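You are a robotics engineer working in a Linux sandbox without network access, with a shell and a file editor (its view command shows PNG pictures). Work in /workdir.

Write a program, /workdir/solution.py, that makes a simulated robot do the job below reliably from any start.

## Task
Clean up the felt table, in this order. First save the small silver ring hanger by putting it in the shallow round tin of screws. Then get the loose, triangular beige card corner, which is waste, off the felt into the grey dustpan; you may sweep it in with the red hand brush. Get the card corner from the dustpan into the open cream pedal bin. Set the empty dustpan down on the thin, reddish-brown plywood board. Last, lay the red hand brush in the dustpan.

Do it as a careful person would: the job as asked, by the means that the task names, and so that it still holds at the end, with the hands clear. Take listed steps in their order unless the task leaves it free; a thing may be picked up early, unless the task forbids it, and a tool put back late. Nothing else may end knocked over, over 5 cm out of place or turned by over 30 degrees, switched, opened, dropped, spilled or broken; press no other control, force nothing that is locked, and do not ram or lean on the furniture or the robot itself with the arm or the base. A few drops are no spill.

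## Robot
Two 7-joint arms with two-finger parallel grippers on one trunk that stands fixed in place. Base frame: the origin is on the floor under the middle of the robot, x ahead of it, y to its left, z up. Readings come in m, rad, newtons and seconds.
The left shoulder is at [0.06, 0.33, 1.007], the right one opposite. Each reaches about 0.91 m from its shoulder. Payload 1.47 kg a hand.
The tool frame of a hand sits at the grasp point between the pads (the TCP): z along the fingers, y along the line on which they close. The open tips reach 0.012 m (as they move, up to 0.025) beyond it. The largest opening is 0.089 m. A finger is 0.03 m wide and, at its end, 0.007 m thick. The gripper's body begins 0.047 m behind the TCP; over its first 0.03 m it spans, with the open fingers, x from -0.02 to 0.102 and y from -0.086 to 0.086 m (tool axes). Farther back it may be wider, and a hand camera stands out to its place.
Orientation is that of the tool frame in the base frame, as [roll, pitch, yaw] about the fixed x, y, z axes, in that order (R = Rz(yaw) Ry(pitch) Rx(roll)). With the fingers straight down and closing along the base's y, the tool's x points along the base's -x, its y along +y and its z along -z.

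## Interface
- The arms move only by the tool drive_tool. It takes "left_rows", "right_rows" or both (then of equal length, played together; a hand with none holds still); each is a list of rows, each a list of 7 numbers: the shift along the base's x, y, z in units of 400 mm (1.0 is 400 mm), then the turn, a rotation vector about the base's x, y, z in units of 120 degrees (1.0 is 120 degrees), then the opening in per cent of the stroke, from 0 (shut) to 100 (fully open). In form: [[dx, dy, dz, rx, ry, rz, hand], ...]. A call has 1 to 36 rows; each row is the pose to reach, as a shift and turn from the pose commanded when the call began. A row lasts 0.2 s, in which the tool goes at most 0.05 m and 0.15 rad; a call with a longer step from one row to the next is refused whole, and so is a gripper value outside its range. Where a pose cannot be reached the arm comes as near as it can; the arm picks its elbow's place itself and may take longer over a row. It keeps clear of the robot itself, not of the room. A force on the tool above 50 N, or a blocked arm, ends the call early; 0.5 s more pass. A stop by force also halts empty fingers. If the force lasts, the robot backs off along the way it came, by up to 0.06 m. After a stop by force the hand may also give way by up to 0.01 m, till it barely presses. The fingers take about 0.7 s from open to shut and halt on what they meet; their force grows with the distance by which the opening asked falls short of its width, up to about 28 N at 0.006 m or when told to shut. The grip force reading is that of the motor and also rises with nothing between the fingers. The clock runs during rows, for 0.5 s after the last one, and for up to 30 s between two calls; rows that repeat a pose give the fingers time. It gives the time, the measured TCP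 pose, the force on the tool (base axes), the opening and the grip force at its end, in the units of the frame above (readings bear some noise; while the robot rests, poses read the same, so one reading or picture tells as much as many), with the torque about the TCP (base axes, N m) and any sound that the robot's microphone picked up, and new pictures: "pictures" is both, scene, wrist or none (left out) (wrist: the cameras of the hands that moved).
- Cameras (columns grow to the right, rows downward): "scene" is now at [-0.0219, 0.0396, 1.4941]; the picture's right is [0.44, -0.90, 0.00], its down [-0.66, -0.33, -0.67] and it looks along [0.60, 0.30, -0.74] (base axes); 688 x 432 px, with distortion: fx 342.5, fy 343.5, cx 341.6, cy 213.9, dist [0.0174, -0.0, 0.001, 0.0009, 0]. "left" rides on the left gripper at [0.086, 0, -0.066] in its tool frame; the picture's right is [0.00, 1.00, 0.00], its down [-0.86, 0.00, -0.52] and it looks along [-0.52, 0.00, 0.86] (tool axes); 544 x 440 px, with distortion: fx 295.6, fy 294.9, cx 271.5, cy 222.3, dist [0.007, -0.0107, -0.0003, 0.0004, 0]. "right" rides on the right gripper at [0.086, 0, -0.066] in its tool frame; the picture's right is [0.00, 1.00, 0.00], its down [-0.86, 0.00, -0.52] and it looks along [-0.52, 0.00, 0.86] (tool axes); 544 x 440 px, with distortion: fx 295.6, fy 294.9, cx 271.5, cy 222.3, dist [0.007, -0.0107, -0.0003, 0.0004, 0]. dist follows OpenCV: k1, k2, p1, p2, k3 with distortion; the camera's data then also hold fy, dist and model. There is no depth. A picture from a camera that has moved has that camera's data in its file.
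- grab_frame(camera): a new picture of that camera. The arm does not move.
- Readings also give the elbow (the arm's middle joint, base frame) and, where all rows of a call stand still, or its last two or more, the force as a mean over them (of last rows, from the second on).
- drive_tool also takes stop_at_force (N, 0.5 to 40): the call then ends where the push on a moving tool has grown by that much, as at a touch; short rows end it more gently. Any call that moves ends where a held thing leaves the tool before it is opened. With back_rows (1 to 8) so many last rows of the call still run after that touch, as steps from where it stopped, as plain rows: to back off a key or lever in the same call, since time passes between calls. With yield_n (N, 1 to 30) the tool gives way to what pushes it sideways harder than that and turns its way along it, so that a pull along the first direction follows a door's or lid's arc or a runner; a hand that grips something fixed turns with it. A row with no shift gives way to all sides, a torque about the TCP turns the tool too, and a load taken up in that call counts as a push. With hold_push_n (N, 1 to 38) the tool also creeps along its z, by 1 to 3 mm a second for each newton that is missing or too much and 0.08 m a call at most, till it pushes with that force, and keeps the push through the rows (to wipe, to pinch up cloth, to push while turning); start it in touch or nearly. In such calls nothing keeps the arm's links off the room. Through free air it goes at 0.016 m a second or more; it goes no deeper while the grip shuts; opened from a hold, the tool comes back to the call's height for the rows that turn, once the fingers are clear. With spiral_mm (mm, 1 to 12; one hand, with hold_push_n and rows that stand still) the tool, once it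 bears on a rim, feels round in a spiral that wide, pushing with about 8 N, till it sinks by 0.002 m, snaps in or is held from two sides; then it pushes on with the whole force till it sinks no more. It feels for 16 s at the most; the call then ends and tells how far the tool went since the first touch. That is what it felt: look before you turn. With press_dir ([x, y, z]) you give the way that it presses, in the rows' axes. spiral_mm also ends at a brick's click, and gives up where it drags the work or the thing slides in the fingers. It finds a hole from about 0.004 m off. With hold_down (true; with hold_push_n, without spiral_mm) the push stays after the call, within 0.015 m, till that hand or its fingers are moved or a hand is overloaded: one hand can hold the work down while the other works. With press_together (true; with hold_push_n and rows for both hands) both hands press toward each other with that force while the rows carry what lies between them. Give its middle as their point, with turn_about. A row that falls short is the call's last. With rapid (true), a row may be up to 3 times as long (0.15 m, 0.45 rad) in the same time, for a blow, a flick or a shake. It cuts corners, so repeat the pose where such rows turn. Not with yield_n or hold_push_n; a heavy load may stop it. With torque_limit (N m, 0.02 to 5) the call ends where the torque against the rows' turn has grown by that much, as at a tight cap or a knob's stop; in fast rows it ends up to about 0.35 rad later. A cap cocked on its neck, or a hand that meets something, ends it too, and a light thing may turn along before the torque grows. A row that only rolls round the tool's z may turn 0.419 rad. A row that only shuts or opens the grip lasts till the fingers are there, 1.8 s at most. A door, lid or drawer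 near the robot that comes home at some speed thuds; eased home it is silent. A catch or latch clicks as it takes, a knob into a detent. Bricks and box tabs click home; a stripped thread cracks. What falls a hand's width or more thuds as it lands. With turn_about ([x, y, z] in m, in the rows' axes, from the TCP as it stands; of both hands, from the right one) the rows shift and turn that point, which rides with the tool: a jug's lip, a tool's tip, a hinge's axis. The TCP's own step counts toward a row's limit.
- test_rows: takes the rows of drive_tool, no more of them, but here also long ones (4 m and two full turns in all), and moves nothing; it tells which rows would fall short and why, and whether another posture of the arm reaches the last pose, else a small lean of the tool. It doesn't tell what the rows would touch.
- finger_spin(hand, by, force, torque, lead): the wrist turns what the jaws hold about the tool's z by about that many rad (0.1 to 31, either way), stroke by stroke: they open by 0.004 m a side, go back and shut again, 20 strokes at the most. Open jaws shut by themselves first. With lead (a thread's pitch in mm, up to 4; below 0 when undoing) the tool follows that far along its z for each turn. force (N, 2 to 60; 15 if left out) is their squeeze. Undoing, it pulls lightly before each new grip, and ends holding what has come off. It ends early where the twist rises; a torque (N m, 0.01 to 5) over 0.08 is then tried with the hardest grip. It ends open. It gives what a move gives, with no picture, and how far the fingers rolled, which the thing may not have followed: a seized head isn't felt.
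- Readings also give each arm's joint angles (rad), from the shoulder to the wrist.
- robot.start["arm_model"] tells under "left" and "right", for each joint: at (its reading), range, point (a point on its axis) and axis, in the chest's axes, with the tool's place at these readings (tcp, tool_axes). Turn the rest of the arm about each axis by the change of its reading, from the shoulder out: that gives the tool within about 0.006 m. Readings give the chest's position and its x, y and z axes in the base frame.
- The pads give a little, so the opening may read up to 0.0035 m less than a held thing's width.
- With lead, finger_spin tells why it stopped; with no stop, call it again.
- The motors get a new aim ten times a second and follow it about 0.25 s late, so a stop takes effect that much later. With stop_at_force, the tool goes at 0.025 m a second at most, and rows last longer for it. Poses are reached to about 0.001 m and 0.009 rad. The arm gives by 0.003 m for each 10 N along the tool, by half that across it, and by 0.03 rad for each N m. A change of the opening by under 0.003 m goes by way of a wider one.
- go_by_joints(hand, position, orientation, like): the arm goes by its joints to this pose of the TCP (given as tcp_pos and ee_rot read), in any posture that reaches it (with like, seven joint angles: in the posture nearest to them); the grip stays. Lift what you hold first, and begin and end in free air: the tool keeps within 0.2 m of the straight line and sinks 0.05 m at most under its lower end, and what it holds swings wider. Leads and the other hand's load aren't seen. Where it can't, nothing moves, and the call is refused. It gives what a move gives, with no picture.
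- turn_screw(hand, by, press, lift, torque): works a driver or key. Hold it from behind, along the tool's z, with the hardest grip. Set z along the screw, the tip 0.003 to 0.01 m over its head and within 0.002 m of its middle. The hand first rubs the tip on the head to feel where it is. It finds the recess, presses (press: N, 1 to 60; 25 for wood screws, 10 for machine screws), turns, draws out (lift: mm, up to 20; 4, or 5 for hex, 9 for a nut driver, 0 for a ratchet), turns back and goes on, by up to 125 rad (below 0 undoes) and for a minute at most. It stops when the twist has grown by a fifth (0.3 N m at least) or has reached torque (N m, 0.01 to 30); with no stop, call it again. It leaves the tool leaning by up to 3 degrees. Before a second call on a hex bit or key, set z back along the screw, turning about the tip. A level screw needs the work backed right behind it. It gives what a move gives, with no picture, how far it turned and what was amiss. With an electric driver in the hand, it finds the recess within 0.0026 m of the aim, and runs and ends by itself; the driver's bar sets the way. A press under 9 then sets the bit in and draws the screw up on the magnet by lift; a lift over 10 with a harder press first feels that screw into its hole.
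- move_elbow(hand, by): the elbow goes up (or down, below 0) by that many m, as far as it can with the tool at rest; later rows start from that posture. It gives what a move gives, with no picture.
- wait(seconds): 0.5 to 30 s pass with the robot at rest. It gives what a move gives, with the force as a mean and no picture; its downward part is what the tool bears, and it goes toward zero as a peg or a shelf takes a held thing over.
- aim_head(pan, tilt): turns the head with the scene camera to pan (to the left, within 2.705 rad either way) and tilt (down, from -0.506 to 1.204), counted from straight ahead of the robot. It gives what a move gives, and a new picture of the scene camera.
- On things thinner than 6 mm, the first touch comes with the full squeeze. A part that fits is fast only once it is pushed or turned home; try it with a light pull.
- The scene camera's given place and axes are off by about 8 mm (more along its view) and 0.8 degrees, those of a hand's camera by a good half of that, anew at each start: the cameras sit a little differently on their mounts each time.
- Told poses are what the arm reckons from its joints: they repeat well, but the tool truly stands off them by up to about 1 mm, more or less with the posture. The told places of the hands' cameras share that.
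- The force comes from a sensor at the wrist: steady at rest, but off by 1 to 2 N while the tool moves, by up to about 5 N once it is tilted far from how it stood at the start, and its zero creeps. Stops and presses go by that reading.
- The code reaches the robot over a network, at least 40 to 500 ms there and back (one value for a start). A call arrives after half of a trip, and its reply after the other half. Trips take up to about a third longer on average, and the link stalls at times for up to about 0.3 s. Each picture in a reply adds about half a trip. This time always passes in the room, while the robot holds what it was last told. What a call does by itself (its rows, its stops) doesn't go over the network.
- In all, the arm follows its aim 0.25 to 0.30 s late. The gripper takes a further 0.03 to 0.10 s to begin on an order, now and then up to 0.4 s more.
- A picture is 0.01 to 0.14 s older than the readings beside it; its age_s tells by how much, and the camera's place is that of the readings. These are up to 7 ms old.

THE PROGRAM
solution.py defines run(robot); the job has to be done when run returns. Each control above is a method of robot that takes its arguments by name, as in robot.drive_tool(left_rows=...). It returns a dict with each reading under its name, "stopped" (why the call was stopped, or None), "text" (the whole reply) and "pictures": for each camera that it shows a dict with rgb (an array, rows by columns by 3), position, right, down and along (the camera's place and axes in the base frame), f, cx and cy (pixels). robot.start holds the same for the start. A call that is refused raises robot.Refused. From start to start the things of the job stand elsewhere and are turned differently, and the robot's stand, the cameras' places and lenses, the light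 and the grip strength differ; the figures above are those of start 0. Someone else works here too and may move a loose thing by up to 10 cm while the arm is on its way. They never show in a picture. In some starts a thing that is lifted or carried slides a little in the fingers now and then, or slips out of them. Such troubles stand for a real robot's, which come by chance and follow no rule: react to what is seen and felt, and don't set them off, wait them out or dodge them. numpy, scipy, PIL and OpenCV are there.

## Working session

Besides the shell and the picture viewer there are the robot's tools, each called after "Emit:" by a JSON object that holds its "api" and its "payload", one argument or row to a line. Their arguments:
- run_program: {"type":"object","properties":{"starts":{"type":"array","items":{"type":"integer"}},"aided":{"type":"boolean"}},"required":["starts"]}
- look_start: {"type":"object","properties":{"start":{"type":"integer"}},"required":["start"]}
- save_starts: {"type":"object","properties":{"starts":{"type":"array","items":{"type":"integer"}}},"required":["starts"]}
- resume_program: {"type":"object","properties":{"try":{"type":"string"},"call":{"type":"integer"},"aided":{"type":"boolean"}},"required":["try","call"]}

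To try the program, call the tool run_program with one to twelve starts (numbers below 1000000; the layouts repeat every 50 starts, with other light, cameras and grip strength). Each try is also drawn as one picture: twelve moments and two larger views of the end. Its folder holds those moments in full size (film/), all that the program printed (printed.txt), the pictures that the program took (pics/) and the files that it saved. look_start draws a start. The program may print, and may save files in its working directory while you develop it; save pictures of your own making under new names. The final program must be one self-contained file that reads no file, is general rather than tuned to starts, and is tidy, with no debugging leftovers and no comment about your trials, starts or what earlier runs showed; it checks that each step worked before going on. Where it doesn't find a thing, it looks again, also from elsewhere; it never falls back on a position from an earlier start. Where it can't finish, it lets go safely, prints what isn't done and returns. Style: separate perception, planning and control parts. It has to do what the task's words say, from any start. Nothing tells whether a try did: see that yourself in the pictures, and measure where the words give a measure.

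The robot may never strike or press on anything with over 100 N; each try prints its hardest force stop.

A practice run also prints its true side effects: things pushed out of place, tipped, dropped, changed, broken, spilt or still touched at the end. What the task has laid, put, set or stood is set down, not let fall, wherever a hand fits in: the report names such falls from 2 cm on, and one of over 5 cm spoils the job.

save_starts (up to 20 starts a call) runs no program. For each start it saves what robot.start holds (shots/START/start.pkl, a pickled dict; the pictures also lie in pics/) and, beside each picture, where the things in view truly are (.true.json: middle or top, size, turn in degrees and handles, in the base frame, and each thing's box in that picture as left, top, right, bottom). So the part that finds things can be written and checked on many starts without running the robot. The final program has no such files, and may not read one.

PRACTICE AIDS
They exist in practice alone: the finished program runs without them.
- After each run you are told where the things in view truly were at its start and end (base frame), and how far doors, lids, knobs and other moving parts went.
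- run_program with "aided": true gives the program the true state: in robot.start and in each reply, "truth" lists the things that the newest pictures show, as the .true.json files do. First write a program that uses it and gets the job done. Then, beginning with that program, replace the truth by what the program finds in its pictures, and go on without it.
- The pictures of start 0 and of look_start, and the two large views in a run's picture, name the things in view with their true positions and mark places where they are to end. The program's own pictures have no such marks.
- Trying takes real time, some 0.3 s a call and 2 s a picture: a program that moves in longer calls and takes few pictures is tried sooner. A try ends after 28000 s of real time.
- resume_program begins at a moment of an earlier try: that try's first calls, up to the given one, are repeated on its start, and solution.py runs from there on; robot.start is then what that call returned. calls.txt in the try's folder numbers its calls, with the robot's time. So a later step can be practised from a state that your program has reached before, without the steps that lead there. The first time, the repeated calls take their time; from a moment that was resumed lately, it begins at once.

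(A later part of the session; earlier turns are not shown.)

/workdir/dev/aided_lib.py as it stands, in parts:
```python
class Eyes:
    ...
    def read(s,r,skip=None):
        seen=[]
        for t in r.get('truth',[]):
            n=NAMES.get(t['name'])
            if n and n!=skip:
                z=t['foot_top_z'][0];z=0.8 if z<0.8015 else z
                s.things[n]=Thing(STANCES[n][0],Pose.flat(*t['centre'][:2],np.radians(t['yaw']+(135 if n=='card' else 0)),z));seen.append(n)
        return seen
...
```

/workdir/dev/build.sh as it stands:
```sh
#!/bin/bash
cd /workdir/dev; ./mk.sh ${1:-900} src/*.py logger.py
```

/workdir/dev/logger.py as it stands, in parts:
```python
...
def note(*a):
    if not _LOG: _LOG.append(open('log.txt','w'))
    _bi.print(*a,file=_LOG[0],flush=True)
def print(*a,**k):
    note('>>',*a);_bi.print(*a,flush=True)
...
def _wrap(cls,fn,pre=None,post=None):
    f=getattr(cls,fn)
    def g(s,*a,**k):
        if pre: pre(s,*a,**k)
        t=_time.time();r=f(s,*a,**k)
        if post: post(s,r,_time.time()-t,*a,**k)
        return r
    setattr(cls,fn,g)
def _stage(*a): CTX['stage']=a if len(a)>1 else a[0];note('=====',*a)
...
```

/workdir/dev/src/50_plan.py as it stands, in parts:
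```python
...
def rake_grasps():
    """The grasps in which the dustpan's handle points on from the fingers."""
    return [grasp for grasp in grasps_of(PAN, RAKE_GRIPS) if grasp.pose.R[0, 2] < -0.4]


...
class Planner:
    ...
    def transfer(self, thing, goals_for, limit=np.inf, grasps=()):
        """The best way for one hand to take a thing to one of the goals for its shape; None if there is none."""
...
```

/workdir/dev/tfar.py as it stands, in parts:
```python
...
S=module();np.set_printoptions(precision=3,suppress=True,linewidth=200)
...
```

```bash
cd /workdir; cat dev/src/70*.py dev/logger.py dev/trake2.py dev/tfar.py
```

```text
# ======================================================================================
# The job
# ======================================================================================

# touch: the force at which the thing counts as set down; 0 where it is let go in a vessel.
Step = namedtuple("Step", "name target goals touch words")
STEPS = [
    Step("hanger", "tin", goals_in_tin, 0, "put the hanger in the screw tin"),
    Step("card", "dustpan", card_goals_in_pan, 3, "get the card corner into the dustpan"),
    Step("card", "bin", goals_in_bin, 0, "get the card corner from the dustpan into the bin"),
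    Step("dustpan", "board", goals_on_board, 6, "set the dustpan down on the board"),
    Step("brush", "dustpan", brush_goals_in_pan, 6, "lay the brush in the dustpan"),
]
VESSEL = {step.name: step.target for step in STEPS if not step.touch}


def lies_on(thing, base):
    """Whether the card or the brush lies in the dustpan, or the dustpan's body on the board."""
    if thing.shape is PAN:
        foot = thing.pose.place(box(*PAN_BODY.T.ravel(), 0, 0))
        return all(covers(base, -BOARD_HALF - 0.015, BOARD_HALF + 0.015, point) for point in foot)
    if thing.shape.name == "card":
        return covers(base, PAN_BODY[0] + 0.015, PAN_BODY[1] - 0.015, middle_of(thing))
    head = thing.pose.place(thing.shape.parts[-1].points)
    return (covers(base, (-0.03, -0.09), (0.125, 0.09), middle_of(thing))
            and all(covers(base, PAN_BODY[0] - 0.015, PAN_BODY[1] + 0.015, point) for point in head))


class Job:
    """Always works on the first step whose result does not stand."""

    MISHAPS = 18
    LOOKS = 14
    RAKINGS = 6
    RELAY_ABOVE = 4.0
    HAND_ROOM = 0.1

    def __init__(self, robot):
        self.arms = Arms(robot)
        self.eyes = Eyes(self.arms)
        self.handler = Handler(self.arms, self.eyes)
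        self.taken_from, self.mishaps, self.rakings = {}, 0, 0
        self.stowed, self.set_down = set(), set()

    def survey(self):
        """Find the things with the head; the arm that hides the bin's lid is then swung aside for it."""
        eyes = self.eyes
        views = eyes.start_views()
        for angle in (-0.45, 0.2, 0.85):
            views.append(eyes.from_head(0.6 * heading(angle) + TABLE * UP))
        eyes.find_all(views)
        place = eyes.whereabouts("bin")[0]
        with suppress(Mishap):
            self.handler.use("left" if place[1] > 0 else "right")
            self.handler.rest(self.arms.hand, SWUNG_ACROSS)
        eyes.find_all(views + [eyes.from_head(place + BIN_HEIGHT * UP)])
        if "bin" not in eyes.things:
            raise Trouble("the bin is not in sight")
        eyes.lid_seen = True

    def may_be_stowed(self, name):
        if name not in VESSEL or name not in self.taken_from:
            return False
        middle, reach = self.eyes.whereabouts(name)
        return norm(self.eyes.things[VESSEL[name]].pose.p - middle) < reach

    def views_of(self, name):
        """Ever new pictures of where a thing may be, the likeliest places first."""
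        eyes, cells = self.eyes, self.eyes.CELLS.points(TABLE)
        middle, reach = eyes.whereabouts(name)
        radius = STANCES[name][0].radius
        if self.arms.hand:
            yield eyes.from_hand(self.arms.hand)
        yield eyes.from_head(middle)
        if self.arms.load and self.arms.load.shape.radius > 0.1:
            self.park()
        if self.may_be_stowed(name):
            vessel = eyes.things[VESSEL[name]]
            yield self.handler.view_from_above(vessel.pose.p + 0.02 * UP, 0.2 + vessel.shape.highs[0, 2])
        unseen = eyes.table_cells() & (norm(cells - middle) < reach - radius)
        for _ in range(2 if name in self.set_down and self.may_be_stowed(name) else self.LOOKS):
            if not unseen.any():
                return
            blind = unseen & eyes.blind_spots()
            likely = cells[blind if blind.any() else unseen]
            nearest = likely[norm(likely - middle).argmin()]
            spot = likely[norm(likely - nearest) < 0.14].mean(0)
            unseen &= norm(cells - nearest) > 0.06
            view = self.handler.view_from_above(spot, np.clip(12 * radius, 0.26, 0.48))
            if view:
                yield view
                unseen &= ~eyes.shows(view, 25 * radius, eyes.others(name))

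    def search(self, name):
        """Look for a thing about its last place; True if it is seen there or in its vessel."""
        views = []
        for view in filter(None, self.views_of(name)):
            views = views[-1:] + [view]
            self.eyes.review([view], but=name)
            if name in VESSEL and name not in self.taken_from:
                self.locate("dustpan")
            inside = self.may_be_stowed(name) and self.eyes.sees_inside(VESSEL[name], view)
            if not (inside and name in self.set_down) and self.eyes.find(name, views):
                return True
            if inside:
                self.stow(name)
                return True
        return False

    def stow(self, name):
        self.stowed.add(name)
        del self.eyes.things[name]

    def locate(self, name):
        """Make sure where a thing is. One let go in its vessel and not seen outside counts as inside."""
        if name in self.stowed or self.eyes.knows(name) or name in self.eyes.things and self.search(name):
            return
        if name in self.set_down and self.may_be_stowed(name):
            self.stow(name)
            return
        if self.make_room(name, 0.06) and self.search(name):
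            return
        self.eyes.doubted[name] = self.eyes.ANYWHERE
        if not self.search(name):
            raise Trouble(f"the {name} is not to be found")

    def stands(self, step):
        """Whether the result of a step stands, as far as is known."""
        things, name = self.eyes.things, step.name
        if name in self.stowed or not step.touch or not {name, step.target} <= things.keys():
            return name in self.stowed
        return name in self.set_down | {"card"} and lies_on(things[name], things[step.target])

    def next_step(self):
        for step in STEPS:
            if not self.arms.load:
                self.locate(step.name)
            if not self.arms.load and step.name not in self.stowed:
                self.locate(step.target)
            if not self.stands(step):
                return step
        return None

    def bare_felt(self, name):
        """The cells on which a thing may be set down; the dustpan frees those round its own place."""
        bare, thing = self.eyes.bare & self.eyes.table_cells(self.HAND_ROOM), self.eyes.things[name]
        if thing.shape is PAN and thing.pose.p[2] == TABLE:
            bare |= PAN.distance(thing.pose.local(self.eyes.CELLS.points(TABLE + 0.03))) < 0.04
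        return bare

    def spots_for(self, near, shape):
        return goals_on_felt(shape, self.eyes.CELLS, self.bare_felt(shape.name), near)

    def look_round(self, point):
        """See from well above whether anything near a point has moved."""
        view = self.handler.view_from_above(point, 0.45)
        if view:
            self.eyes.review([view])

    def make_room(self, name, gap):
        """Move the dustpan aside if it is within a gap of a small thing on the felt; True if that is done."""
        thing, pan = self.eyes.things.get(name), self.eyes.things.get("dustpan")
        if self.arms.load or not (name in VESSEL and thing and pan) or thing.pose.p[2] > TABLE:
            return False
        if gap_to(pan.pose, middle_of(thing)) > gap:
            return False
        spots = goals_clear_of(pan.pose, middle_of(thing), self.eyes.CELLS, self.bare_felt("dustpan"))
        plan = self.handler.planner().transfer(pan, lambda shape: spots)
        if plan:
            self.take(plan)
            self.handler.put([plan.goal], 3)
            self.locate("dustpan")
        return bool(plan)

    def take(self, plan):
        name = plan.shape.name
        if name in VESSEL:
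            self.set_down.discard(name)
        self.handler.take(plan)
        self.set_down.discard(name)
        self.taken_from[name] = self.eyes.things[name]

    def park(self):
        """Set the load down where it was taken or, if that is a tight place, rather on bare felt."""
        held = self.arms.carried()[0]
        before = self.taken_from[held.shape.name]
        roomy = self.eyes.table_cells(1.5 * self.HAND_ROOM)[self.eyes.CELLS.index(middle_of(before))]
        goals = [Goal(before.pose, -1.0 if roomy else 2.0)] * (before.shape is held.shape)
        self.handler.put(by_cost(goals + self.spots_for(middle_of(held), held.shape)), 3)

    def fetch(self, step, grasps=()):
        """Pick up the thing of a step; where no one grasp will do, first move it to a better place."""
        thing, planner = self.eyes.things[step.name], self.handler.planner()
        goals = partial(step.goals, self.eyes.things[step.target])
        spots = partial(self.spots_for, middle_of(thing))
        plan = planner.transfer(thing, goals, grasps=grasps)
        cost = plan.cost if plan else 3 * self.RELAY_ABOVE
        relay = cost > self.RELAY_ABOVE and step.target != "bin" and planner.relay(thing, goals, spots, cost, grasps)
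        if not (relay or plan) and self.make_room(step.name, 0.08):
            return
        try:
            if not (relay or plan):
                raise NoHold(f"no hand can take the {step.name} to the {step.target}")
            self.take(relay or plan)
        except NoHold:
            self.look_round(middle_of(thing))
            raise
        if relay:
            self.handler.put([relay.goal], 3)

    def brush_is_out_of_reach(self):
        """Whether the brush lies on the felt where no hand can take it, also after a closer look."""
        for looked in (False, True):
            self.locate("brush")
            brush = self.eyes.things["brush"]
            if brush.pose.p[2] > TABLE or self.handler.planner().can_take(brush):
                return False
            if not looked:
                self.look_round(middle_of(brush))
        return True

    def rake_brush(self):
        """Draw the brush nearer with the empty dustpan; once a hand can take it, set it in easy reach."""
        self.rakings += 1
        self.locate("dustpan")
        things = self.eyes.things
        step = Step("dustpan", "brush", partial(goals_behind, things), 0, "rake the brush nearer")
        self.fetch(step, rake_grasps())
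        if not self.arms.load:
            return
        try:
            self.handler.rake(step.goals(things["brush"], PAN), "brush")
        finally:
            if self.arms.load:
                self.park()
        self.locate("dustpan")
        self.locate("brush")
        plan = self.handler.planner().transfer(things["brush"], partial(self.spots_for, home_of(things)))
        if plan:
            self.take(plan)
            self.handler.put([plan.goal], 3)

    def work_on(self, step):
        """Bring a step one move nearer to its end."""
        load = self.arms.load
        if not load:
            if step.name not in VESSEL and self.rakings < self.RAKINGS and self.brush_is_out_of_reach():
                self.rake_brush()
            elif not self.make_room(step.name, 0.035):
                self.fetch(step)
        elif load.shape.name != step.name:
            self.park()
        elif not self.eyes.knows(step.target):
            self.locate(step.target)
        else:
            try:
                self.handler.put(step.goals(self.eyes.things[step.target], load.shape), step.touch, step.target)
                self.set_down.add(step.name)
            except OutOfReach:
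                self.park()
                raise

    def stand_back(self):
        """Draw the working arm in, and take a last look."""
        with suppress(Mishap):
            self.handler.rest(self.arms.hand)
        self.eyes.review([self.eyes.from_head(self.eyes.things["board"].pose.p)])

    def recover(self, mishap):
        """Count a mishap; after a knock, see whether the bin still stands where it did."""
        self.mishaps += self.MISHAPS / 3 if isinstance(mishap, Knock) else 1
        if self.mishaps >= self.MISHAPS:
            raise Trouble(f"{mishap}, and too much has gone wrong")
        print(f"Trying again: {mishap}.")
        if isinstance(mishap, Knock):
            self.eyes.review([self.eyes.from_head(middle_of(self.eyes.things["bin"]))])

    def do(self):
        self.survey()
        checked = False
        for _ in range(4 * self.MISHAPS):
            try:
                step = self.next_step()
                if step:
                    checked = False
                    self.work_on(step)
                elif checked:
                    return
                else:
                    self.stand_back()
                    checked = True
            except Mishap as mishap:
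                self.recover(mishap)
        raise Trouble("the results do not last")

    def give_up(self):
        """Set down whatever is held, and tell what is left to do."""
        for set_down in (self.park, self.park, self.handler.put_straight_down):
            with suppress(Exception):
                if self.arms.load:
                    set_down()
        for step in STEPS:
            if not self.stands(step):
                print(f"Not done: {step.words}.")


def run(robot):
    job = Job(robot)
    try:
        job.do()
        print("The table is cleaned up.")
    except Exception as trouble:  # Whatever it is, nothing may be left hanging in the fingers.
        print(f"Stopping: {trouble}.")
        job.give_up()

import pickle as _pk, builtins as _bi, time as _time
NAMES={'picture hanger':'hanger','screw tin':'tin','card corner':'card','dustpan':'dustpan','pedal bin':'bin','plywood backing board':'board','hand brush':'brush'}
np.set_printoptions(precision=3,suppress=True,linewidth=220)
_call=Arms.call;LAST={};PICS=[];CTX={};_LOG=[]
def note(*a):
    if not _LOG: _LOG.append(open('log.txt','w'))
    _bi.print(*a,file=_LOG[0],flush=True)
def print(*a,**k):
    note('>>',*a);_bi.print(*a,flush=True)
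def dump(control,a,r):
    r=r and {k:({c:{x:y for x,y in p.items() if x!='rgb'} for c,p in (v or {}).items()} if k=='pictures' else v) for k,v in r.items()}
    with open('replies.pkl','ab') as f: _pk.dump((control,a,r),f)
def keep(arms,r):
    for c,p in (r.get('pictures') or {}).items():
        H=arms;load=H.load
        PICS.append(dict(camera=c,position=np.array(p['position']),along=np.array(p['along']),n=CTX.get('n',0),stage=CTX.get('stage'),truth=r.get('truth'),
            readings={k:v for k,v in arms.readings.items() if k.startswith(('left_','right_'))},
            load=(H.hand,load.shape.name,load.pose.p,load.pose.R) if load else None))
        _pk.dump(PICS,open('pics.pkl','wb'))
def call(self,control,**a):
    if not PICS: keep(self,self.robot.start);dump('start',{},self.robot.start)
    CTX['n']=CTX.get('n',0)+1
    try: r=_call(self,control,**a)
    except self.robot.Refused as e: note('REFUSED',control,e,a.get('like'));dump(control,a,None);raise
    keep(self,r);dump(control,a,r)
    h=a.get('hand') or ('left' if 'left_rows' in a else 'right' if 'right_rows' in a else None);o='%3d %6.1f %s '%(CTX['n'],r.get('time',0),control[:5])
    if h: o+='%s p%s w%.4f g%.0f F%s '%(h[0],self.pose(h).p,self.width(h),r[h+'_gripper_force'],np.array(r[h+'_wrist_force']))
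    if 'camera' in a: o+=a['camera']
    if 'like' in a and abs(self.joints(h)-a['like']).max()>.15: o+='dq%s '%(self.joints(h)-a['like']).round(2)
    if r.get('stopped'): o+='STOP '+r['stopped'][:110]
    snd=[l for l in r.get('text','').split('\n') if 'heard' in l.lower() or 'thud' in l.lower()]
    if snd: o+=' SOUND %s'%snd
    for t in r.get('truth') or []:
        n=NAMES.get(t['name'])
        if n:
            v=(*t['centre'],t['yaw'],t['tilt'])
            if n in LAST and (norm(np.array(v[:3])-LAST[n][:3])>0.002 or abs(v[3]-LAST[n][3])>1.5 or abs(v[4]-LAST[n][4])>1.5):
                o+=' [%s %s'%(n,v)
                if h: o+=' rel%s'%self.pose(h).local(v[:3])
                o+=']';LAST[n]=v
            LAST.setdefault(n,v)
    note(o);return r
Arms.call=call

def _wrap(cls,fn,pre=None,post=None):
    f=getattr(cls,fn)
    def g(s,*a,**k):
        if pre: pre(s,*a,**k)
        t=_time.time();r=f(s,*a,**k)
        if post: post(s,r,_time.time()-t,*a,**k)
        return r
    setattr(cls,fn,g)
def _stage(*a): CTX['stage']=a if len(a)>1 else a[0];note('=====',*a)
def _err(th):
    n=th.shape.name
    if n not in LAST: return '%s(%.3f %.3f %.0f)'%(n,*th.pose.p[:2],np.degrees(th.pose.yaw))
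    v=LAST[n];sym={'board':180,'tin':1e-6}.get(n,360);k=STANCES[n].index(th.shape)
    return '%s%s %.0f/%.0f'%(n,'*'*k,1000*norm(th.pose.p[:2]-v[:2]),(np.degrees(th.pose.yaw)-v[3]-(135 if n=='card' else 0)+sym/2)%sym-sym/2)
def _plan(p): return p and '%s c%.1f g%.1f x%.2f lean %.0f roll %.0f'%(p.hand,p.cost,p.goal.cost,p.grasp.pose.p[0],np.degrees(np.arccos(-p.grasp.pose.R[2,2])),np.degrees(np.arcsin(p.grasp.pose.R[2,1])))
CTX['stage']='survey'
_wrap(Job,'survey',None,lambda s,r,t:note('survey',[_err(x) for x in s.eyes.things.values()],s.eyes.walls,s.eyes.front))
_wrap(Job,'search',lambda s,n:_stage('look',n,None))
_wrap(Job,'stand_back',lambda s:_stage('end',None,None))
_wrap(Job,'stow',lambda s,n:note('stowed',n))
_wrap(Handler,'take',lambda s,p:_stage('take',p.shape.name,None))
_wrap(Handler,'put',lambda s,g,t,target=None:_stage('put',s.arms.load.shape.name,target))
_wrap(Planner,'transfer',None,lambda s,r,t,*a:note('  transfer',_plan(r),'%.1fs'%t))
_wrap(Planner,'relay',None,lambda s,r,t,*a:print('relay',a[0].shape.name,'direct %.1f'%a[3],_plan(r),'%.0fs'%t))
_wrap(Planner,'vantage',None,lambda s,r,t,*a:note('  vantage',a[0],a[1],r and r[0],'%.1fs'%t))
_wrap(Router,'path',None,lambda s,r,t:(r is None or len(r)>1) and note('  route',r and len(r),s.margin,s.end_clearance,'%.1fs'%t))
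_wrap(Eyes,'find',None,lambda s,r,t,n,v:note('  find',_err(s.things[n]) if r else n+' NO'))
_wrap(Eyes,'review',lambda s,*a,**k:CTX.update(d=set(s.doubted)),lambda s,r,t,*a,**k:set(s.doubted)-CTX['d'] and note('  DOUBT',set(s.doubted)-CTX['d']))
_hit=hanger_in_tin;_cib=card_in_bin
def hanger_in_tin(v,t): r=_hit(v,t);note('  in tin %.2f'%r);return r
def card_in_bin(v,t): r=_cib(v,t);note('  in bin %.0f'%(r*1e6));return r
from tfar import *
for s in map(int,sys.argv[1:]):
    th,W,front,J=scene(s);br=th['brush']
    if s<100: th['dustpan']=truth_things(S,load(s)[1])['dustpan']
    P=S.Planner(th,W,front,J);t=time.time();print(s,'can take',P.can_take(br),'%.1fs'%(time.time()-t));t=time.time()
    G=S.goals_behind(th,br,S.PAN);print('  goals',len(G),'%.1fs'%(time.time()-t));t=time.time()
    x=P.transfer(th['dustpan'],lambda sh:G)
    if not x: print('  none %.1fs'%(time.time()-t));continue
    tip=x.goal.pose.place((-.1715,0,.055));tool=x.goal.pose@x.grasp.pose
    print('  ',x.hand,'cost %.1f goal %.1f'%(x.cost,x.goal.cost),'grasp',x.grasp.pose.p,x.grasp.pose.R[:,2],'tip',tip,br.pose.local(tip),'pull',x.goal.pull,'handle dir',-x.goal.pose.R[:,0],'tool',tool.p,tool.R[:,2],'%.1fs'%(time.time()-t))
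    for k,sh in enumerate(S.STANCES['brush'][:3]):
        mid=S.middle_of(br)+x.goal.pull*(.85+.3*(k>0));R=br.pose.R;b2=S.Thing(sh,S.Pose(np.append((mid-R@sh.middle)[:2],.8),R))
        t2=scene(s)[0];t2['brush']=b2;P2=S.Planner(t2,W,front,J);y=P2.transfer(b2,S.partial(S.brush_goals_in_pan,t2['dustpan']))
        print('    after, stance',k,P2.can_take(b2),y and round(y.cost,1))
import sys,time; sys.path.insert(0,'/workdir/dev')
from common import *
S=module();np.set_printoptions(precision=3,suppress=True,linewidth=200)
def scene(s):
    d,T=load(s%100);th=truth_things(S,T);W=truth_wall(S,th);J={h:np.array(d[h+'_joint angles']) for h in S.HANDS}
    pan=th["dustpan"].pose;front=(pan.R[:,1],pan.p@pan.R[:,1]-.205)
    for n in('hanger','card'): th.pop(n,None)
    th['dustpan']=S.Thing(S.PAN,S.goals_on_board(th['board'],S.PAN)[0].pose)
    if s==144:
        sh=S.FALLEN_BRUSHES[2];R=S.rot_z(np.radians(150));th['brush']=S.Thing(sh,S.Pose(np.array([.85,.8,.8])-R@(sh.middle*[1,1,0]),R))
    return th,W,front,J
if __name__=='__main__':
  for s in (0,46,144):
    th,W,front,J=scene(s);b=th['bin'];br=th['brush']
    print(s,'nearest brush point',S.norm(br.pose.place(br.shape.corners)-S.SHOULDER['left']).min().round(3))
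    for label,dy in (('as is',0),('bin +2',.02),('bin +4',.04),('bin +8',.08),('no bin',2)):
        t2=dict(th);t2['bin']=S.Thing(b.shape,b.pose.shifted(np.array([0,dy,0])))
        P=S.Planner(t2,W,front,J);ok=[]
        for g in S.grasps_of(br.shape):
            w=P.access(P.room('left',g.opening,g.load,True),br.pose@g.pose,True)
            if w: ok.append((round(g.cost,1),round(float(w.costs.min()),1),round(float(g.pose.p[0]),3),round(np.degrees(np.arccos(-g.pose.R[2,2])))))
        print('  ',label,len(ok),ok[:4],flush=True)
```

```bash
cd /workdir; cat dev/src/00*.py dev/src/20*.py dev/src/40*.py
```

```text
"""Clean up the felt table.

The hanger goes into the screw tin, the card corner into the dustpan and from there into the
pedal bin, the dustpan onto the plywood board, and the brush into the dustpan.

Parts: geometry, models of the robot and the things, perception, planning, control, the job.
All lengths are in metres and all angles in radians, in the robot's base frame.
"""
from collections import namedtuple
from contextlib import suppress
from functools import cached_property, lru_cache, partial
from itertools import islice, product

import cv2
import numpy as np
from scipy.optimize import least_squares
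from scipy.spatial.transform import Rotation

TABLE = 0.80
UP = np.array([0.0, 0.0, 1.0])
HANDS = ("left", "right")


class Trouble(Exception):
    """A step that cannot be done as planned."""


# ======================================================================================
# Geometry
# ======================================================================================

def turn(angle, i, j):
    """Rotation matrices that turn axis i toward axis j."""
    angle = np.asarray(angle, float)
    out = np.zeros(angle.shape + (3, 3))
    out[..., i, i] = out[..., j, j] = np.cos(angle)
    out[..., j, i] = np.sin(angle)
    out[..., i, j] = -out[..., j, i]
    out[..., 3 - i - j, 3 - i - j] = 1.0
    return out


def rot_x(angle):
    return turn(angle, 1, 2)


def rot_y(angle):
    return turn(angle, 2, 0)


def rot_z(angle):
    return turn(angle, 0, 1)


def wrap(angle):
    return (angle + np.pi) % (2 * np.pi) - np.pi


def norm(v):
    return np.linalg.norm(v, axis=-1)


def unit(v):
    v = np.asarray(v, float)
    return v / norm(v)[..., None]


def heading(angle):
    return np.array([np.cos(angle), np.sin(angle), 0.0])


def bearing(v):
    return np.arctan2(v[1], v[0])


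class Pose(namedtuple("Pose", "p R")):
    """A place and an orientation; a @ b chains two of them."""

    @staticmethod
    def flat(x, y, yaw, z=TABLE):
        return Pose(np.array([x, y, z], float), rot_z(yaw))

    def __matmul__(self, other):
        return Pose(self.p + self.R @ other.p, self.R @ other.R)

    def inverse(self):
        return Pose(-self.p @ self.R, self.R.T)

    def place(self, points):
        return np.asarray(points, float) @ self.R.T + self.p

    def local(self, points):
        return (np.asarray(points, float) - self.p) @ self.R

    def shifted(self, by):
        return Pose(self.p + by, self.R)

    def raised(self, by):
        return self.shifted(by * UP)

    def turn_to(self, other):
        return Rotation.from_matrix(other.R @ self.R.T).as_rotvec()

    def toward(self, other, share):
        spin = Rotation.from_rotvec(self.turn_to(other) * share).as_matrix()
        return Pose(self.p + (other.p - self.p) * share, spin @ self.R)

    @property
    def yaw(self):
        return bearing(self.R[:, 0])


def line_of_poses(start, end, step, turn_step):
    """Evenly spaced poses after start, up to and including end."""
    count = int(max(norm(end.p - start.p) / step, norm(start.turn_to(end)) / turn_step)) + 1
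    return [start.toward(end, k / count) for k in range(1, count + 1)]


def box(x0, x1, y0, y1, z0, z1):
    return np.array([(x, y, z) for x in (x0, x1) for y in (y0, y1) for z in (z0, z1)])


def turns(count):
    return np.linspace(0, 2 * np.pi, count, endpoint=False)


def ring(radius, z, count=28):
    a = turns(count)
    return np.stack([radius * np.cos(a), radius * np.sin(a), np.full(count, z)], 1)


def box_distance(points, low, high):
    """Signed distance of points from an axis-aligned box."""
    d = np.maximum(low - points, points - high)
    return norm(np.maximum(d, 0)) + np.minimum(d.max(-1), 0)


# ======================================================================================
# Models of the things
# ======================================================================================

Part = namedtuple("Part", "points colour")
Grip = namedtuple("Grip", "point width cost rolls sag", defaults=[(0,), 0.0])
Thing = namedtuple("Thing", "shape pose")
Wall = namedtuple("Wall", "normal offset")
Load = namedtuple("Load", "shape pose sag")


class Shape:
    """A thing as it rests on a level surface: its convex parts and the places to take it by.

    At a grip the jaws shut along the thing's y, or rolled about its x by one of the grip's rolls.
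    The fingers may lean along its x by any of the leans. Rolls and leans are given in degrees.
    A grip's sag is the angle by which the thing's far end may swing down under its own weight.
    The fingertips stay above the floor, a height in the thing's frame. A thing that is too large
    to be known by its outline in a close picture has lines: chains of points along its plainest edges.
    """

    def __init__(self, name, parts, grips=(), leans=(0,), floor=0.001, lines=(), upright=Pose.flat(0, 0, 0, 0)):
        self.name, self.parts, self.grips, self.leans, self.floor = name, parts, grips, leans, floor
        self.upright = upright
        self.edges = np.array([pair for line in lines for pair in zip(line, line[1:])])
        self.lows = np.array([part.points.min(0) for part in parts])
        self.highs = np.array([part.points.max(0) for part in parts])
        self.corners = np.vstack([part.points for part in parts])
        self.middle = (self.lows.min(0) + self.highs.max(0)) / 2
        self.radius = norm(self.corners - self.middle).max()

    def distance(self, points):
        return box_distance(points[..., None, :], self.lows, self.highs).min(-1)

    @cached_property
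    def skin(self):
        """Points spread over the thing, the outermost ones first."""
        cloud = np.vstack([np.linspace(part.points[:, None], part.points[None], 7).reshape(-1, 3)
                           for part in self.parts])
        gap = norm(cloud - self.middle)
        chosen = []
        while gap.max() > min(0.03, 0.6 * self.radius) or not chosen:
            chosen.append(cloud[gap.argmax()])
            to_new = norm(cloud - chosen[-1])
            gap = np.minimum(gap, to_new) if len(chosen) > 1 else to_new
        return np.array(chosen)

    def tipped(self, by, grips):
        """The same thing resting on another side."""
        floor = (self.corners @ by.T)[:, 2].min()
        moved = Pose(-floor * UP, by)
        parts = [Part(moved.place(part.points), part.colour) for part in self.parts]
        grips = [grip._replace(point=moved.place(grip.point)) for grip in grips]
        return Shape(self.name, parts, grips, self.leans, upright=moved)


def bar(start, end, width):
    """A bar along x; each of its ends is (x, lowest z, highest z)."""
    return np.array([(x, y, z) for x, *heights in (start, end)
                     for y in (-width / 2, width / 2) for z in heights])


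def drum(bottom, top):
    """A round body; its bottom and its top are each (radius, z)."""
    return np.vstack([ring(*bottom), ring(*top)])


def wire(a, b):
    return np.vstack([box(-.001, .001, -.001, .001, -.001, .001) + end for end in (a, b)])


HANGER = Shape("hanger", [
    Part(np.vstack([box(-.011, .005, -.0058, .0058, 0, .002), ring(.0064, .001, 8) - (.011, 0, 0)]), "mirror"),
    *(Part(wire(a, b) * (1, side, 1), "mirror") for side in (-1, 1) for a, b in (
        ((.004, .0052, .002), (.011, .0063, .009)), ((.011, .0063, .009), (.0145, 0, .0125)))),
], [Grip((.006, y, .002), .015, 25 * abs(y)) for y in (0, .004, -.004)], leans=(0, 12, 25), floor=0.0005)

TIN_RADIUS = 0.041
TIN = Shape("tin", [Part(drum((TIN_RADIUS, 0), (TIN_RADIUS, .014)), "steel")])


def wedge(bottom, top):
    return np.array([(x, y, z) for x, y in ((-.038, 0), (.038, 0), (0, .038)) for z in (bottom, top)])


CARD = Shape("card", [Part(wedge(0, .026), "card or shade"), Part(wedge(.026, .027), "card")],
             [Grip((0, .019, .012), .038, 0)], leans=(0, 15, -15, 30))
FALLEN_CARDS = [Shape("card", [Part(wedge(0, .027), "card")], leans=CARD.leans).tipped(by, [Grip(point, .027, 0)])
                for by, point in ((rot_x(np.pi / 2), (0, .012, .0135)),
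                                  (rot_x(np.pi / 2) @ rot_z(-0.75 * np.pi), (0, .016, .0135)))]

PAN_FLOOR = 0.003
PAN_BODY = np.array([(-.046, -.1225), (.1715, .1225)])
PAN = Shape("dustpan", [
    Part(box(-.044, .128, -.1225, .1225, 0, PAN_FLOOR), "grey"),
    Part(box(.128, .1715, -.1225, .1225, 0, .002), "dark"),
    Part(box(-.046, -.034, -.1225, .1225, 0, .05), "grey"),
    *(Part(bar(start, end, .004) + (0, side * .1205, 0), "grey") for side in (-1, 1) for start, end in (
        ((-.044, 0, .05), (.005, 0, .05)), ((.005, 0, .05), (.06, 0, .034)),
        ((.06, 0, .034), (.16, 0, .006)))),
    Part(bar((-.044, .033, .051), (-.1715, .047, .064), .024), "grey"),
], [Grip((.03, side * .1205, .026), .004, 0) for side in (-1, 1)],
    leans=(0, 15, -15, 30, -30, 45, -45), floor=PAN_FLOOR + 0.003, lines=[
    *(np.array([(-.044, 0, .05), (.005, 0, .05), (.06, 0, .034), (.11, 0, .02), (.16, 0, .006)]) + (0, y, 0)
      for y in (-.121, .121)),
    *(np.linspace((x, -.12, z), (x, .12, z), 5) for x, z in ((-.045, .05), (.128, .003), (.1715, .001))),
    *(np.linspace((-.05, y, .047), (-.16, y, .06), 3) for y in (-.012, .012))])

RAKE_GRIPS = tuple(Grip((x, side * .1205, z), .004, cost)
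                   for side in (-1, 1) for x, z, cost in ((.03, .026, 0), (.06, .02, .5)))

HANDLE_GRIPS = [Grip((x, 0, z), .023, cost, (0, 15, -15, 30, -30, 62, -62, 72, -72), 0.7) for x, z, cost in (
    (-.048, .061, .3), (-.08, .063, .9), (-.118, .066, 1.8))]


def head_grips(z, width, rolls=(0,)):
    places = ((.035, 0), (.075, .2), (.003, .25), (.105, .6), (.125, 1.0))
    return [Grip((x, 0, z), width, cost, rolls) for x, cost in places]


BRUSH = Shape("brush", [
    Part(box(-.017, .138, -.017, .017, .046, .063), "red"),
    Part(bar((.005, .049, .069), (-.135, .057, .076), .022), "red"),
    Part(box(-.012, .14, -.018, .018, 0, .046), "bristle"),
], head_grips(.056, .035, (0, 12, -12, 22, -22, 30, -30)) + HANDLE_GRIPS, leans=(0, 15, -15, 30, -30, 45, 58, 70))
FALLEN_BRUSHES = [
    *(BRUSH.tipped(rot_x(side * np.pi / 2), head_grips(.0315, .06) + HANDLE_GRIPS) for side in (1, -1)),
    BRUSH.tipped(rot_x(np.pi) @ rot_y(-0.05), head_grips(.035, .03) + HANDLE_GRIPS)]

BOARD_HALF = np.array([.195, .145])
BOARD_TOP = 0.004
BOARD = Shape("board", [Part(box(-.195, .195, -.145, .145, 0, BOARD_TOP), "wood")])

BIN_RADIUS, BIN_HEIGHT, LID_MIDDLE = 0.125, 0.345, np.array([0, .143, .474])


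class BinShape(Shape):
    """The open bin: its y axis points to the upright lid."""

    def distance(self, points):
        """The distance from its wall, lid and fittings, with room for a misjudged lid."""
        share = np.clip(points[..., 2] / BIN_HEIGHT, 0, 1)
        wall = np.hypot(norm(points[..., :2]) - (.112 + .006 * share), points[..., 2] - share * BIN_HEIGHT)
        from_lid = points - LID_MIDDLE
        lid = np.hypot(np.maximum(norm(from_lid[..., ::2]) - BIN_RADIUS, 0), from_lid[..., 1])
        fittings = box_distance(points[..., None, :], self.lows[3:], self.highs[3:]) - (.022, .018, .005)
        return np.minimum.reduce([wall - .011, lid - .022, fittings.min(-1)])


BIN = BinShape("bin", [
    Part(drum((.119, .022), (.12, .34)), "cream"),
    Part(drum((BIN_RADIUS, .34), (BIN_RADIUS, BIN_HEIGHT)), "dark"),
    Part(drum((.123, -.008), (.123, .008)) @ rot_x(np.radians(86)).T + LID_MIDDLE, "cream"),
    Part(box(-.028, .028, .121, .138, .328, .35), "dark"),
    Part(box(-.024, .024, .148, .16, .598, .616), "dark"),
    Part(box(-.04, .04, -.18, -.11, .01, .046), "dark"),
], lines=[np.resize(ring(.121, BIN_HEIGHT), (29, 3))])

FRAME_LEAN = 0.13

STANCES = {"hanger": [HANGER], "tin": [TIN], "card": [CARD, *FALLEN_CARDS], "dustpan": [PAN],
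           "brush": [BRUSH, *FALLEN_BRUSHES], "board": [BOARD], "bin": [BIN]}


# ======================================================================================
# Perception: keeping track of the table
# ======================================================================================

# The least fill, clear and seen with which a sighting counts.
LEAST = {"bin": (.80, .00, .35), "dustpan": (.80, .65, .45), "board": (.78, .58, .30), "card": (.70, .76, .60),
         "tin": (.73, .78, .70), "brush": (.62, .45, .45), "hanger": (.62, .88, .80)}
# How much less is needed of a thing that is seen about where it is known to be.
LENIENCY = np.array([.10, .22, .22])


def middle_of(thing):
    return thing.pose.place(thing.shape.middle)


def shows_well(view, thing):
    """Whether a camera is near enough to a thing, and looks down on it steeply enough."""
    ray = view.pose.p - thing.pose.p
    return norm(ray) < 35 * thing.shape.radius and ray[2] > 0.55 * norm(ray)


class Eyes:
    """Takes pictures and keeps the places of the things up to date.

    A thing is doubted while its place is only a guess; the doubt tells how far off that may be.
    """

    CELLS = Grid(*TABLE_GRID, 0.02)
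    NUDGE, ANYWHERE = 0.13, 3.0

    def __init__(self, arms):
        self.arms, self.cameras = arms, Cameras()
        self.things, self.doubted, self.missed = {}, {}, []
        self.front, self.walls, self.lid_seen = None, [], False
        self.seen, self.bare = np.zeros((2, *self.CELLS.shape), bool)

    def knows(self, name):
        return name in self.things and name not in self.doubted

    def expect(self, shape, pose):
        """Note where a thing should have come to rest."""
        x, y, _ = pose.place(shape.middle) - rot_z(pose.yaw) @ shape.middle
        self.things[shape.name] = resting(shape, x, y, pose.yaw, self.others(shape.name))
        self.doubted[shape.name] = self.NUDGE + 0.6 * max(0, pose.p[2] - TABLE)

    def whereabouts(self, name):
        """A point on the table, and the distance from it within which the whole of a thing lies."""
        if name not in self.things:
            return np.array([0.6, 0.3, TABLE]), self.ANYWHERE
        thing = self.things[name]
        return np.append(middle_of(thing)[:2], TABLE), self.doubted.get(name, self.NUDGE) + thing.shape.radius

    def others(self, name):
        """The things that lie on the table, as far as is known, all but one."""
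        held = self.arms.load and self.arms.load.shape.name
        return {key: thing for key, thing in self.things.items()
                if key not in (name, held) and self.doubted.get(key) != self.ANYWHERE}

    def obstacles(self):
        """The things to keep clear of; till the bin has been in full view, its lid may stand on any side."""
        if self.lid_seen or "bin" not in self.things:
            return self.things
        place = self.things["bin"].pose.p
        return {**self.things, **{yaw: Thing(BIN, Pose(place, rot_z(yaw))) for yaw in turns(8)}}

    def view(self, camera, picture):
        centres, radii = self.arms.balls()
        view = View(camera, picture, self.cameras, (centres, 1.1 * radii), self.others(None).values(),
                    self.arms.carried())
        self.cameras.add(view)
        return view

    def start_views(self):
        return [self.view(camera, picture) for camera, picture in self.arms.robot.start["pictures"].items()]

    def from_hand(self, hand):
        return self.view(hand, self.arms.call("grab_frame", camera=hand)["pictures"][hand])

    def from_head(self, point):
        ray = point - HEAD
        tilt = np.clip(np.arctan2(-ray[2], norm(ray[:2])), -0.5, 1.2)
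        reply = self.arms.call("aim_head", pan=float(bearing(ray)), tilt=float(tilt))
        return self.view("scene", reply["pictures"]["scene"])

    def backdrops(self, thing, views):
        return [Backdrop(view, thing.shape, thing.pose.p[2], self.others(thing.shape.name)) for view in views]

    def share_seen(self, name, views):
        thing = self.things[name]
        return max(share_in_sight(backdrop, thing) for backdrop in self.backdrops(thing, views))

    def counts(self, sighting):
        """Whether a sighting is good enough to be taken for the thing."""
        shape, known = sighting.thing.shape, self.things.get(sighting.thing.shape.name)
        in_place = (known and norm(middle_of(sighting.thing) - middle_of(known)) < 0.015 + 0.1 * shape.radius
                    and abs(wrap(sighting.thing.pose.yaw - known.pose.yaw)) * shape.radius < 0.07)
        return (np.array(sighting[2:]) >= LEAST[shape.name] - LENIENCY * bool(in_place)).all()

    def is_mirage(self, sighting, views):
        """Whether a thing seen from afar lies where a close look has already found nothing."""
        thing = sighting.thing
        return not any(view.close for view in views) and any(
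            name == thing.shape.name and norm(place - middle_of(thing)) < 0.02 for name, place in self.missed)

    def sightings(self, name, views):
        """The fits of a thing, on any of its sides, to the likeliest places where it may be."""
        known, others = self.things.get(name), self.others(name)
        middle, reach = self.whereabouts(name)
        bounds = np.maximum(middle[:2] - reach, TABLE_GRID[0]), np.minimum(middle[:2] + reach, TABLE_GRID[1])
        for shape in STANCES[name] if known else STANCES[name][:1]:
            backdrops = self.backdrops(Thing(shape, known.pose if known else Pose.flat(0, 0, 0)), views)
            anchor = known.pose if known and known.shape is shape else None
            starts = list(rough_places(shape, backdrops, others, bounds, 4 if reach > 0.5 else 2))
            for start in starts + [known] * bool(anchor):
                sighting = fit(start, backdrops, others, anchor)
                if (sighting and self.counts(sighting) and not self.is_mirage(sighting, views)
                        and norm((middle_of(sighting.thing) - middle)[:2]) < reach - 0.8 * shape.radius):
                    as_known = anchor and (name in self.doubted or norm(anchor.turn_to(sighting.thing.pose)) < 0.6)
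                    yield sighting._replace(score=sighting.score * (1.0 if as_known else 0.88))

    def find(self, name, views):
        """Look for a thing in some pictures; True if it is found."""
        best = max(self.sightings(name, views), key=lambda sighting: sighting.score, default=None)
        if best:
            self.things[name] = best.thing
            self.doubted.pop(name, None)
        return bool(best)

    def find_all(self, views):
        """Map the table anew, the larger things first."""
        self.things, self.front, self.walls = {}, None, []
        for name in ("bin", "dustpan", "board", "card", "tin", "brush", "hanger"):
            self.find(name, views)
        self.map_room(views)

    def review(self, views, but=None):
        """Catch up with any thing that the pictures show to have moved."""
        for name, thing in self.others(but).items():
            good = [view for view in views if shows_well(view, thing)]
            if not good or self.share_seen(name, good) < max(0.6, LEAST[name][2]):
                continue
            sighting = self.knows(name) and fit(thing, self.backdrops(thing, good), self.others(name), thing.pose)
            if sighting and (np.array(sighting[2:]) >= LEAST[name]).all():
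                self.things[name] = sighting.thing
            elif not (sighting and self.counts(sighting)) and not self.find(name, views):
                self.doubted.setdefault(name, self.NUDGE)
        self.map_room(views)

    def belies(self, backdrop, thing):
        """Whether a picture in which a thing was not found shows that it has left its place."""
        name, share = thing.shape.name, share_in_sight(backdrop, thing)
        if share < max(0.3, LEAST[name][2] - 0.1):
            return False
        part = share < 0.5 and fit(thing, [backdrop], self.others(name), thing.pose)
        return not (part and part.fill > 0.55 and norm(middle_of(part.thing) - middle_of(thing)) < 0.015)

    def check(self, hand, name):
        """Measure a thing again from close by; False if it should be in sight but is not found."""
        thing, views = self.things[name], [self.from_hand(hand)]
        found = self.find(name, views)
        if not found and thing.shape.radius > 0.2:
            views.append(self.from_head(middle_of(thing)))
            found = self.find(name, views[1:])
        if not found and any(self.belies(backdrop, thing) for backdrop in self.backdrops(thing, views)):
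            self.doubted.setdefault(name, self.NUDGE)
            self.missed += [(name, middle_of(thing))] * (name == "hanger")
        self.review(views, but=name)
        return self.knows(name)

    def sees_inside(self, vessel, view):
        """Whether a picture shows the hanger in the tin, or the card in the bin."""
        thing = self.things[vessel]
        if vessel == "tin":
            return norm(view.pose.p - thing.pose.p) < 0.4 and hanger_in_tin(view, thing) > 0.41
        return card_in_bin(view, thing) > 6e-4

    def map_room(self, views):
        """Note the table's edge, the frame at its end, and where the felt is bare."""
        things = self.others(None)
        self.front = self.front or table_front(views, things)
        frame = "bin" in things and find_frame(views, things, self.front)
        if frame and (not self.walls or -0.04 < frame.offset - self.walls[0].offset < 0):
            self.walls = [frame]
        for view in views:
            shown = self.shows(view, 1.3, things)
            self.seen |= shown
            self.bare[shown] = view.sample(grow(view.felt, -2), self.CELLS.points(TABLE))[shown] > 0.9

    def shows(self, view, farthest, things):
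        """The cells of the table that a picture shows between some things, from no farther than a distance."""
        points = self.CELLS.points(TABLE)
        in_sight = grow(view.free & ~view.shadow(things.values(), TABLE + 0.012), -3)
        return (view.sample(in_sight, points) > 0.99) & (norm(points - view.pose.p) < farthest)

    def table_cells(self, margin=0.0):
        """The cells of the table on which a thing may lie within reach, a margin off the bin and the frame."""
        points = self.CELLS.points(TABLE + 0.01)
        across, edge = self.front
        cells = np.minimum(*(norm(points - shoulder) for shoulder in SHOULDER.values())) < 1.0
        cells &= (points @ across > edge) & (norm(points - self.things["bin"].pose.p) > BIN_RADIUS + margin / 2)
        for wall in self.walls:
            cells &= points @ wall.normal < wall.offset - margin
        return cells

    def blind_spots(self):
        """The larger patches of the table that no picture has shown yet."""
        return grow(grow(self.table_cells() & ~self.seen, -1), 1)
```

```bash
cd /workdir/dev; python3 - <<'E'
s=open('logger.py').read()
s=s.replace("lambda s,r,t,*a:note('  transfer'","lambda s,r,t,*a,**k:note('  transfer'")
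s=s.replace("lambda s,r,t,*a:print('relay'","lambda s,r,t,*a,**k:print('relay'")
s+="""_wrap(Handler,'rake',lambda s,g,target:(_stage('put','dustpan',target),_bi.print('RAKE')))
_wrap(Planner,'can_take',None,lambda s,r,t,*a:note('  can_take',r,'%.1fs'%t))
"""
open('logger.py','w').write(s)
s=open('trake2.py').read()
s=s.replace("x=P.transfer(th['dustpan'],lambda sh:G)","x=P.transfer(th['dustpan'],lambda sh:G,grasps=S.rake_grasps())")
open('trake2.py','w').write(s)
E
cat common.py | head -40; cat mk.sh; ./build.sh 1500; OMP_NUM_THREADS=1 timeout 300 python3 trake2.py 0 46 144
```

```text
import pickle,json,glob,os
import numpy as np
def load(s):
    d=pickle.load(open(f'/workdir/shots/{s}/start.pkl','rb'))
    T={}
    for c in ('scene','left','right'):
        for t in json.load(open(f'/workdir/shots/{s}/pics/000_{c}.true.json'))['things']: T[t['name']]=t
    return d,T
def starts(): return sorted(int(os.path.basename(p)) for p in glob.glob('/workdir/shots/*'))
import cv2
def proj(p,X):
    X=np.asarray(X,float);d=X-p['position'];z=d@p['along'];x=d@p['right']/z;y=d@p['down']/z;k=p['dist'];r2=x*x+y*y;f=1+k[0]*r2+k[1]*r2*r2
    u=p['f']*(x*f+2*k[2]*x*y+k[3]*(r2+2*x*x))+p['cx'];v=p['fy']*(y*f+k[2]*(r2+2*y*y)+2*k[3]*x*y)+p['cy']
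    bad=(z<0.02)|(r2>2.5)
    return np.stack([np.where(bad,-99,u),np.where(bad,-99,v)],-1)
def ray(p,uv):
    K=np.array([[p['f'],0,p['cx']],[0,p['fy'],p['cy']],[0,0,1]]);n=cv2.undistortPoints(np.array(uv,float).reshape(-1,1,2),K,np.array(p['dist'],float)).reshape(-1,2)
    return n[:,:1]*p['right']+n[:,1:]*p['down']+p['along']
def onz(p,uv,z):
    r=ray(p,uv);return p['position']+r*((z-p['position'][2])/r[:,2])[:,None]
def tri(obs):
    A=np.zeros((3,3));b=np.zeros(3)
    for p,uv in obs:
        r=ray(p,[uv])[0];r/=np.linalg.norm(r);M=np.eye(3)-np.outer(r,r);A+=M;b+=M@p['position']
    X=np.linalg.solve(A,b);return X,[float(np.linalg.norm(proj(p,X)-uv).round(1)) for p,uv in obs]
def ortho(p,x0,x1,y0,y1,res,z=0.8,grid=0.1):
    xs=np.arange(x1,x0,-res);ys=np.arange(y1,y0,-res);X=np.stack(np.broadcast_arrays(xs[:,None],ys[None],z),-1);uv=proj(p,X).astype(np.float32)
    im=cv2.remap(p['rgb'],uv[...,0],uv[...,1],cv2.INTER_LINEAR)
    if grid:
        for x in np.arange(np.ceil(x0/grid)*grid,x1,grid):
            r=int(round((x1-x)/res));im[max(r,0):r+1,::3]=(0,255,255);cv2.putText(im,'%.2f'%x,(0,r),0,0.35,(255,255,0))
        for y in np.arange(np.ceil(y0/grid)*grid,y1,grid):
            c=int(round((y1-y)/res));im[::3,max(c,0):c+1]=(0,255,255);cv2.putText(im,'%.2f'%y,(c,10),0,0.35,(255,255,0))
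    return im
def loadpic(f):
    p=json.load(open(f[:-4]+'.json'));p={k:(np.array(v) if isinstance(v,list) else v) for k,v in p.items()};p['rgb']=cv2.imread(f)[...,::-1].copy();return p
def src():
    return ''.join(open(f).read() for f in sorted(glob.glob('/workdir/dev/src/*.py')))
def module():
    import types,sys
#!/bin/bash
# usage: mk.sh seconds file...
s=$1; shift
( cat "$@"; echo; echo "WATCHDOG_S = $s"; cat /workdir/dev/watchdog.py ) > /workdir/solution.py
python3 -m py_compile /workdir/solution.py
0 can take False 0.4s
  goals 1890 0.3s
  none 2.5s
46 can take False 0.3s
  goals 1890 0.2s
   left cost 2.0 goal 0.3 grasp [ 0.035 -0.12   0.035] [-0.5    0.    -0.866] tip [1.014 0.491 0.82 ] [ 0.029 -0.046  0.02 ] pull [-0.026 -0.137  0.   ] handle dir [ 0.676  0.246 -0.695] tool [0.908 0.323 0.955] [0.961 0.111 0.254] 6.4s
    after, stance 0 True 4.4
    after, stance 1 False None
    after, stance 2 False None
144 can take False 0.1s
  goals 1890 0.3s
   left cost 1.5 goal 0.3 grasp [0.035 0.12  0.035] [-0.5    0.    -0.866] tip [0.845 0.884 0.819] [ 0.047 -0.07   0.019] pull [-0.096 -0.152  0.   ] handle dir [ 0.     0.616 -0.788] tool [0.733 0.797 1.013] [0.224 0.967 0.121] 0.9s
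    after, stance 0 True 1.8
    after, stance 1 True 1.6
    after, stance 2 True 2.1
```

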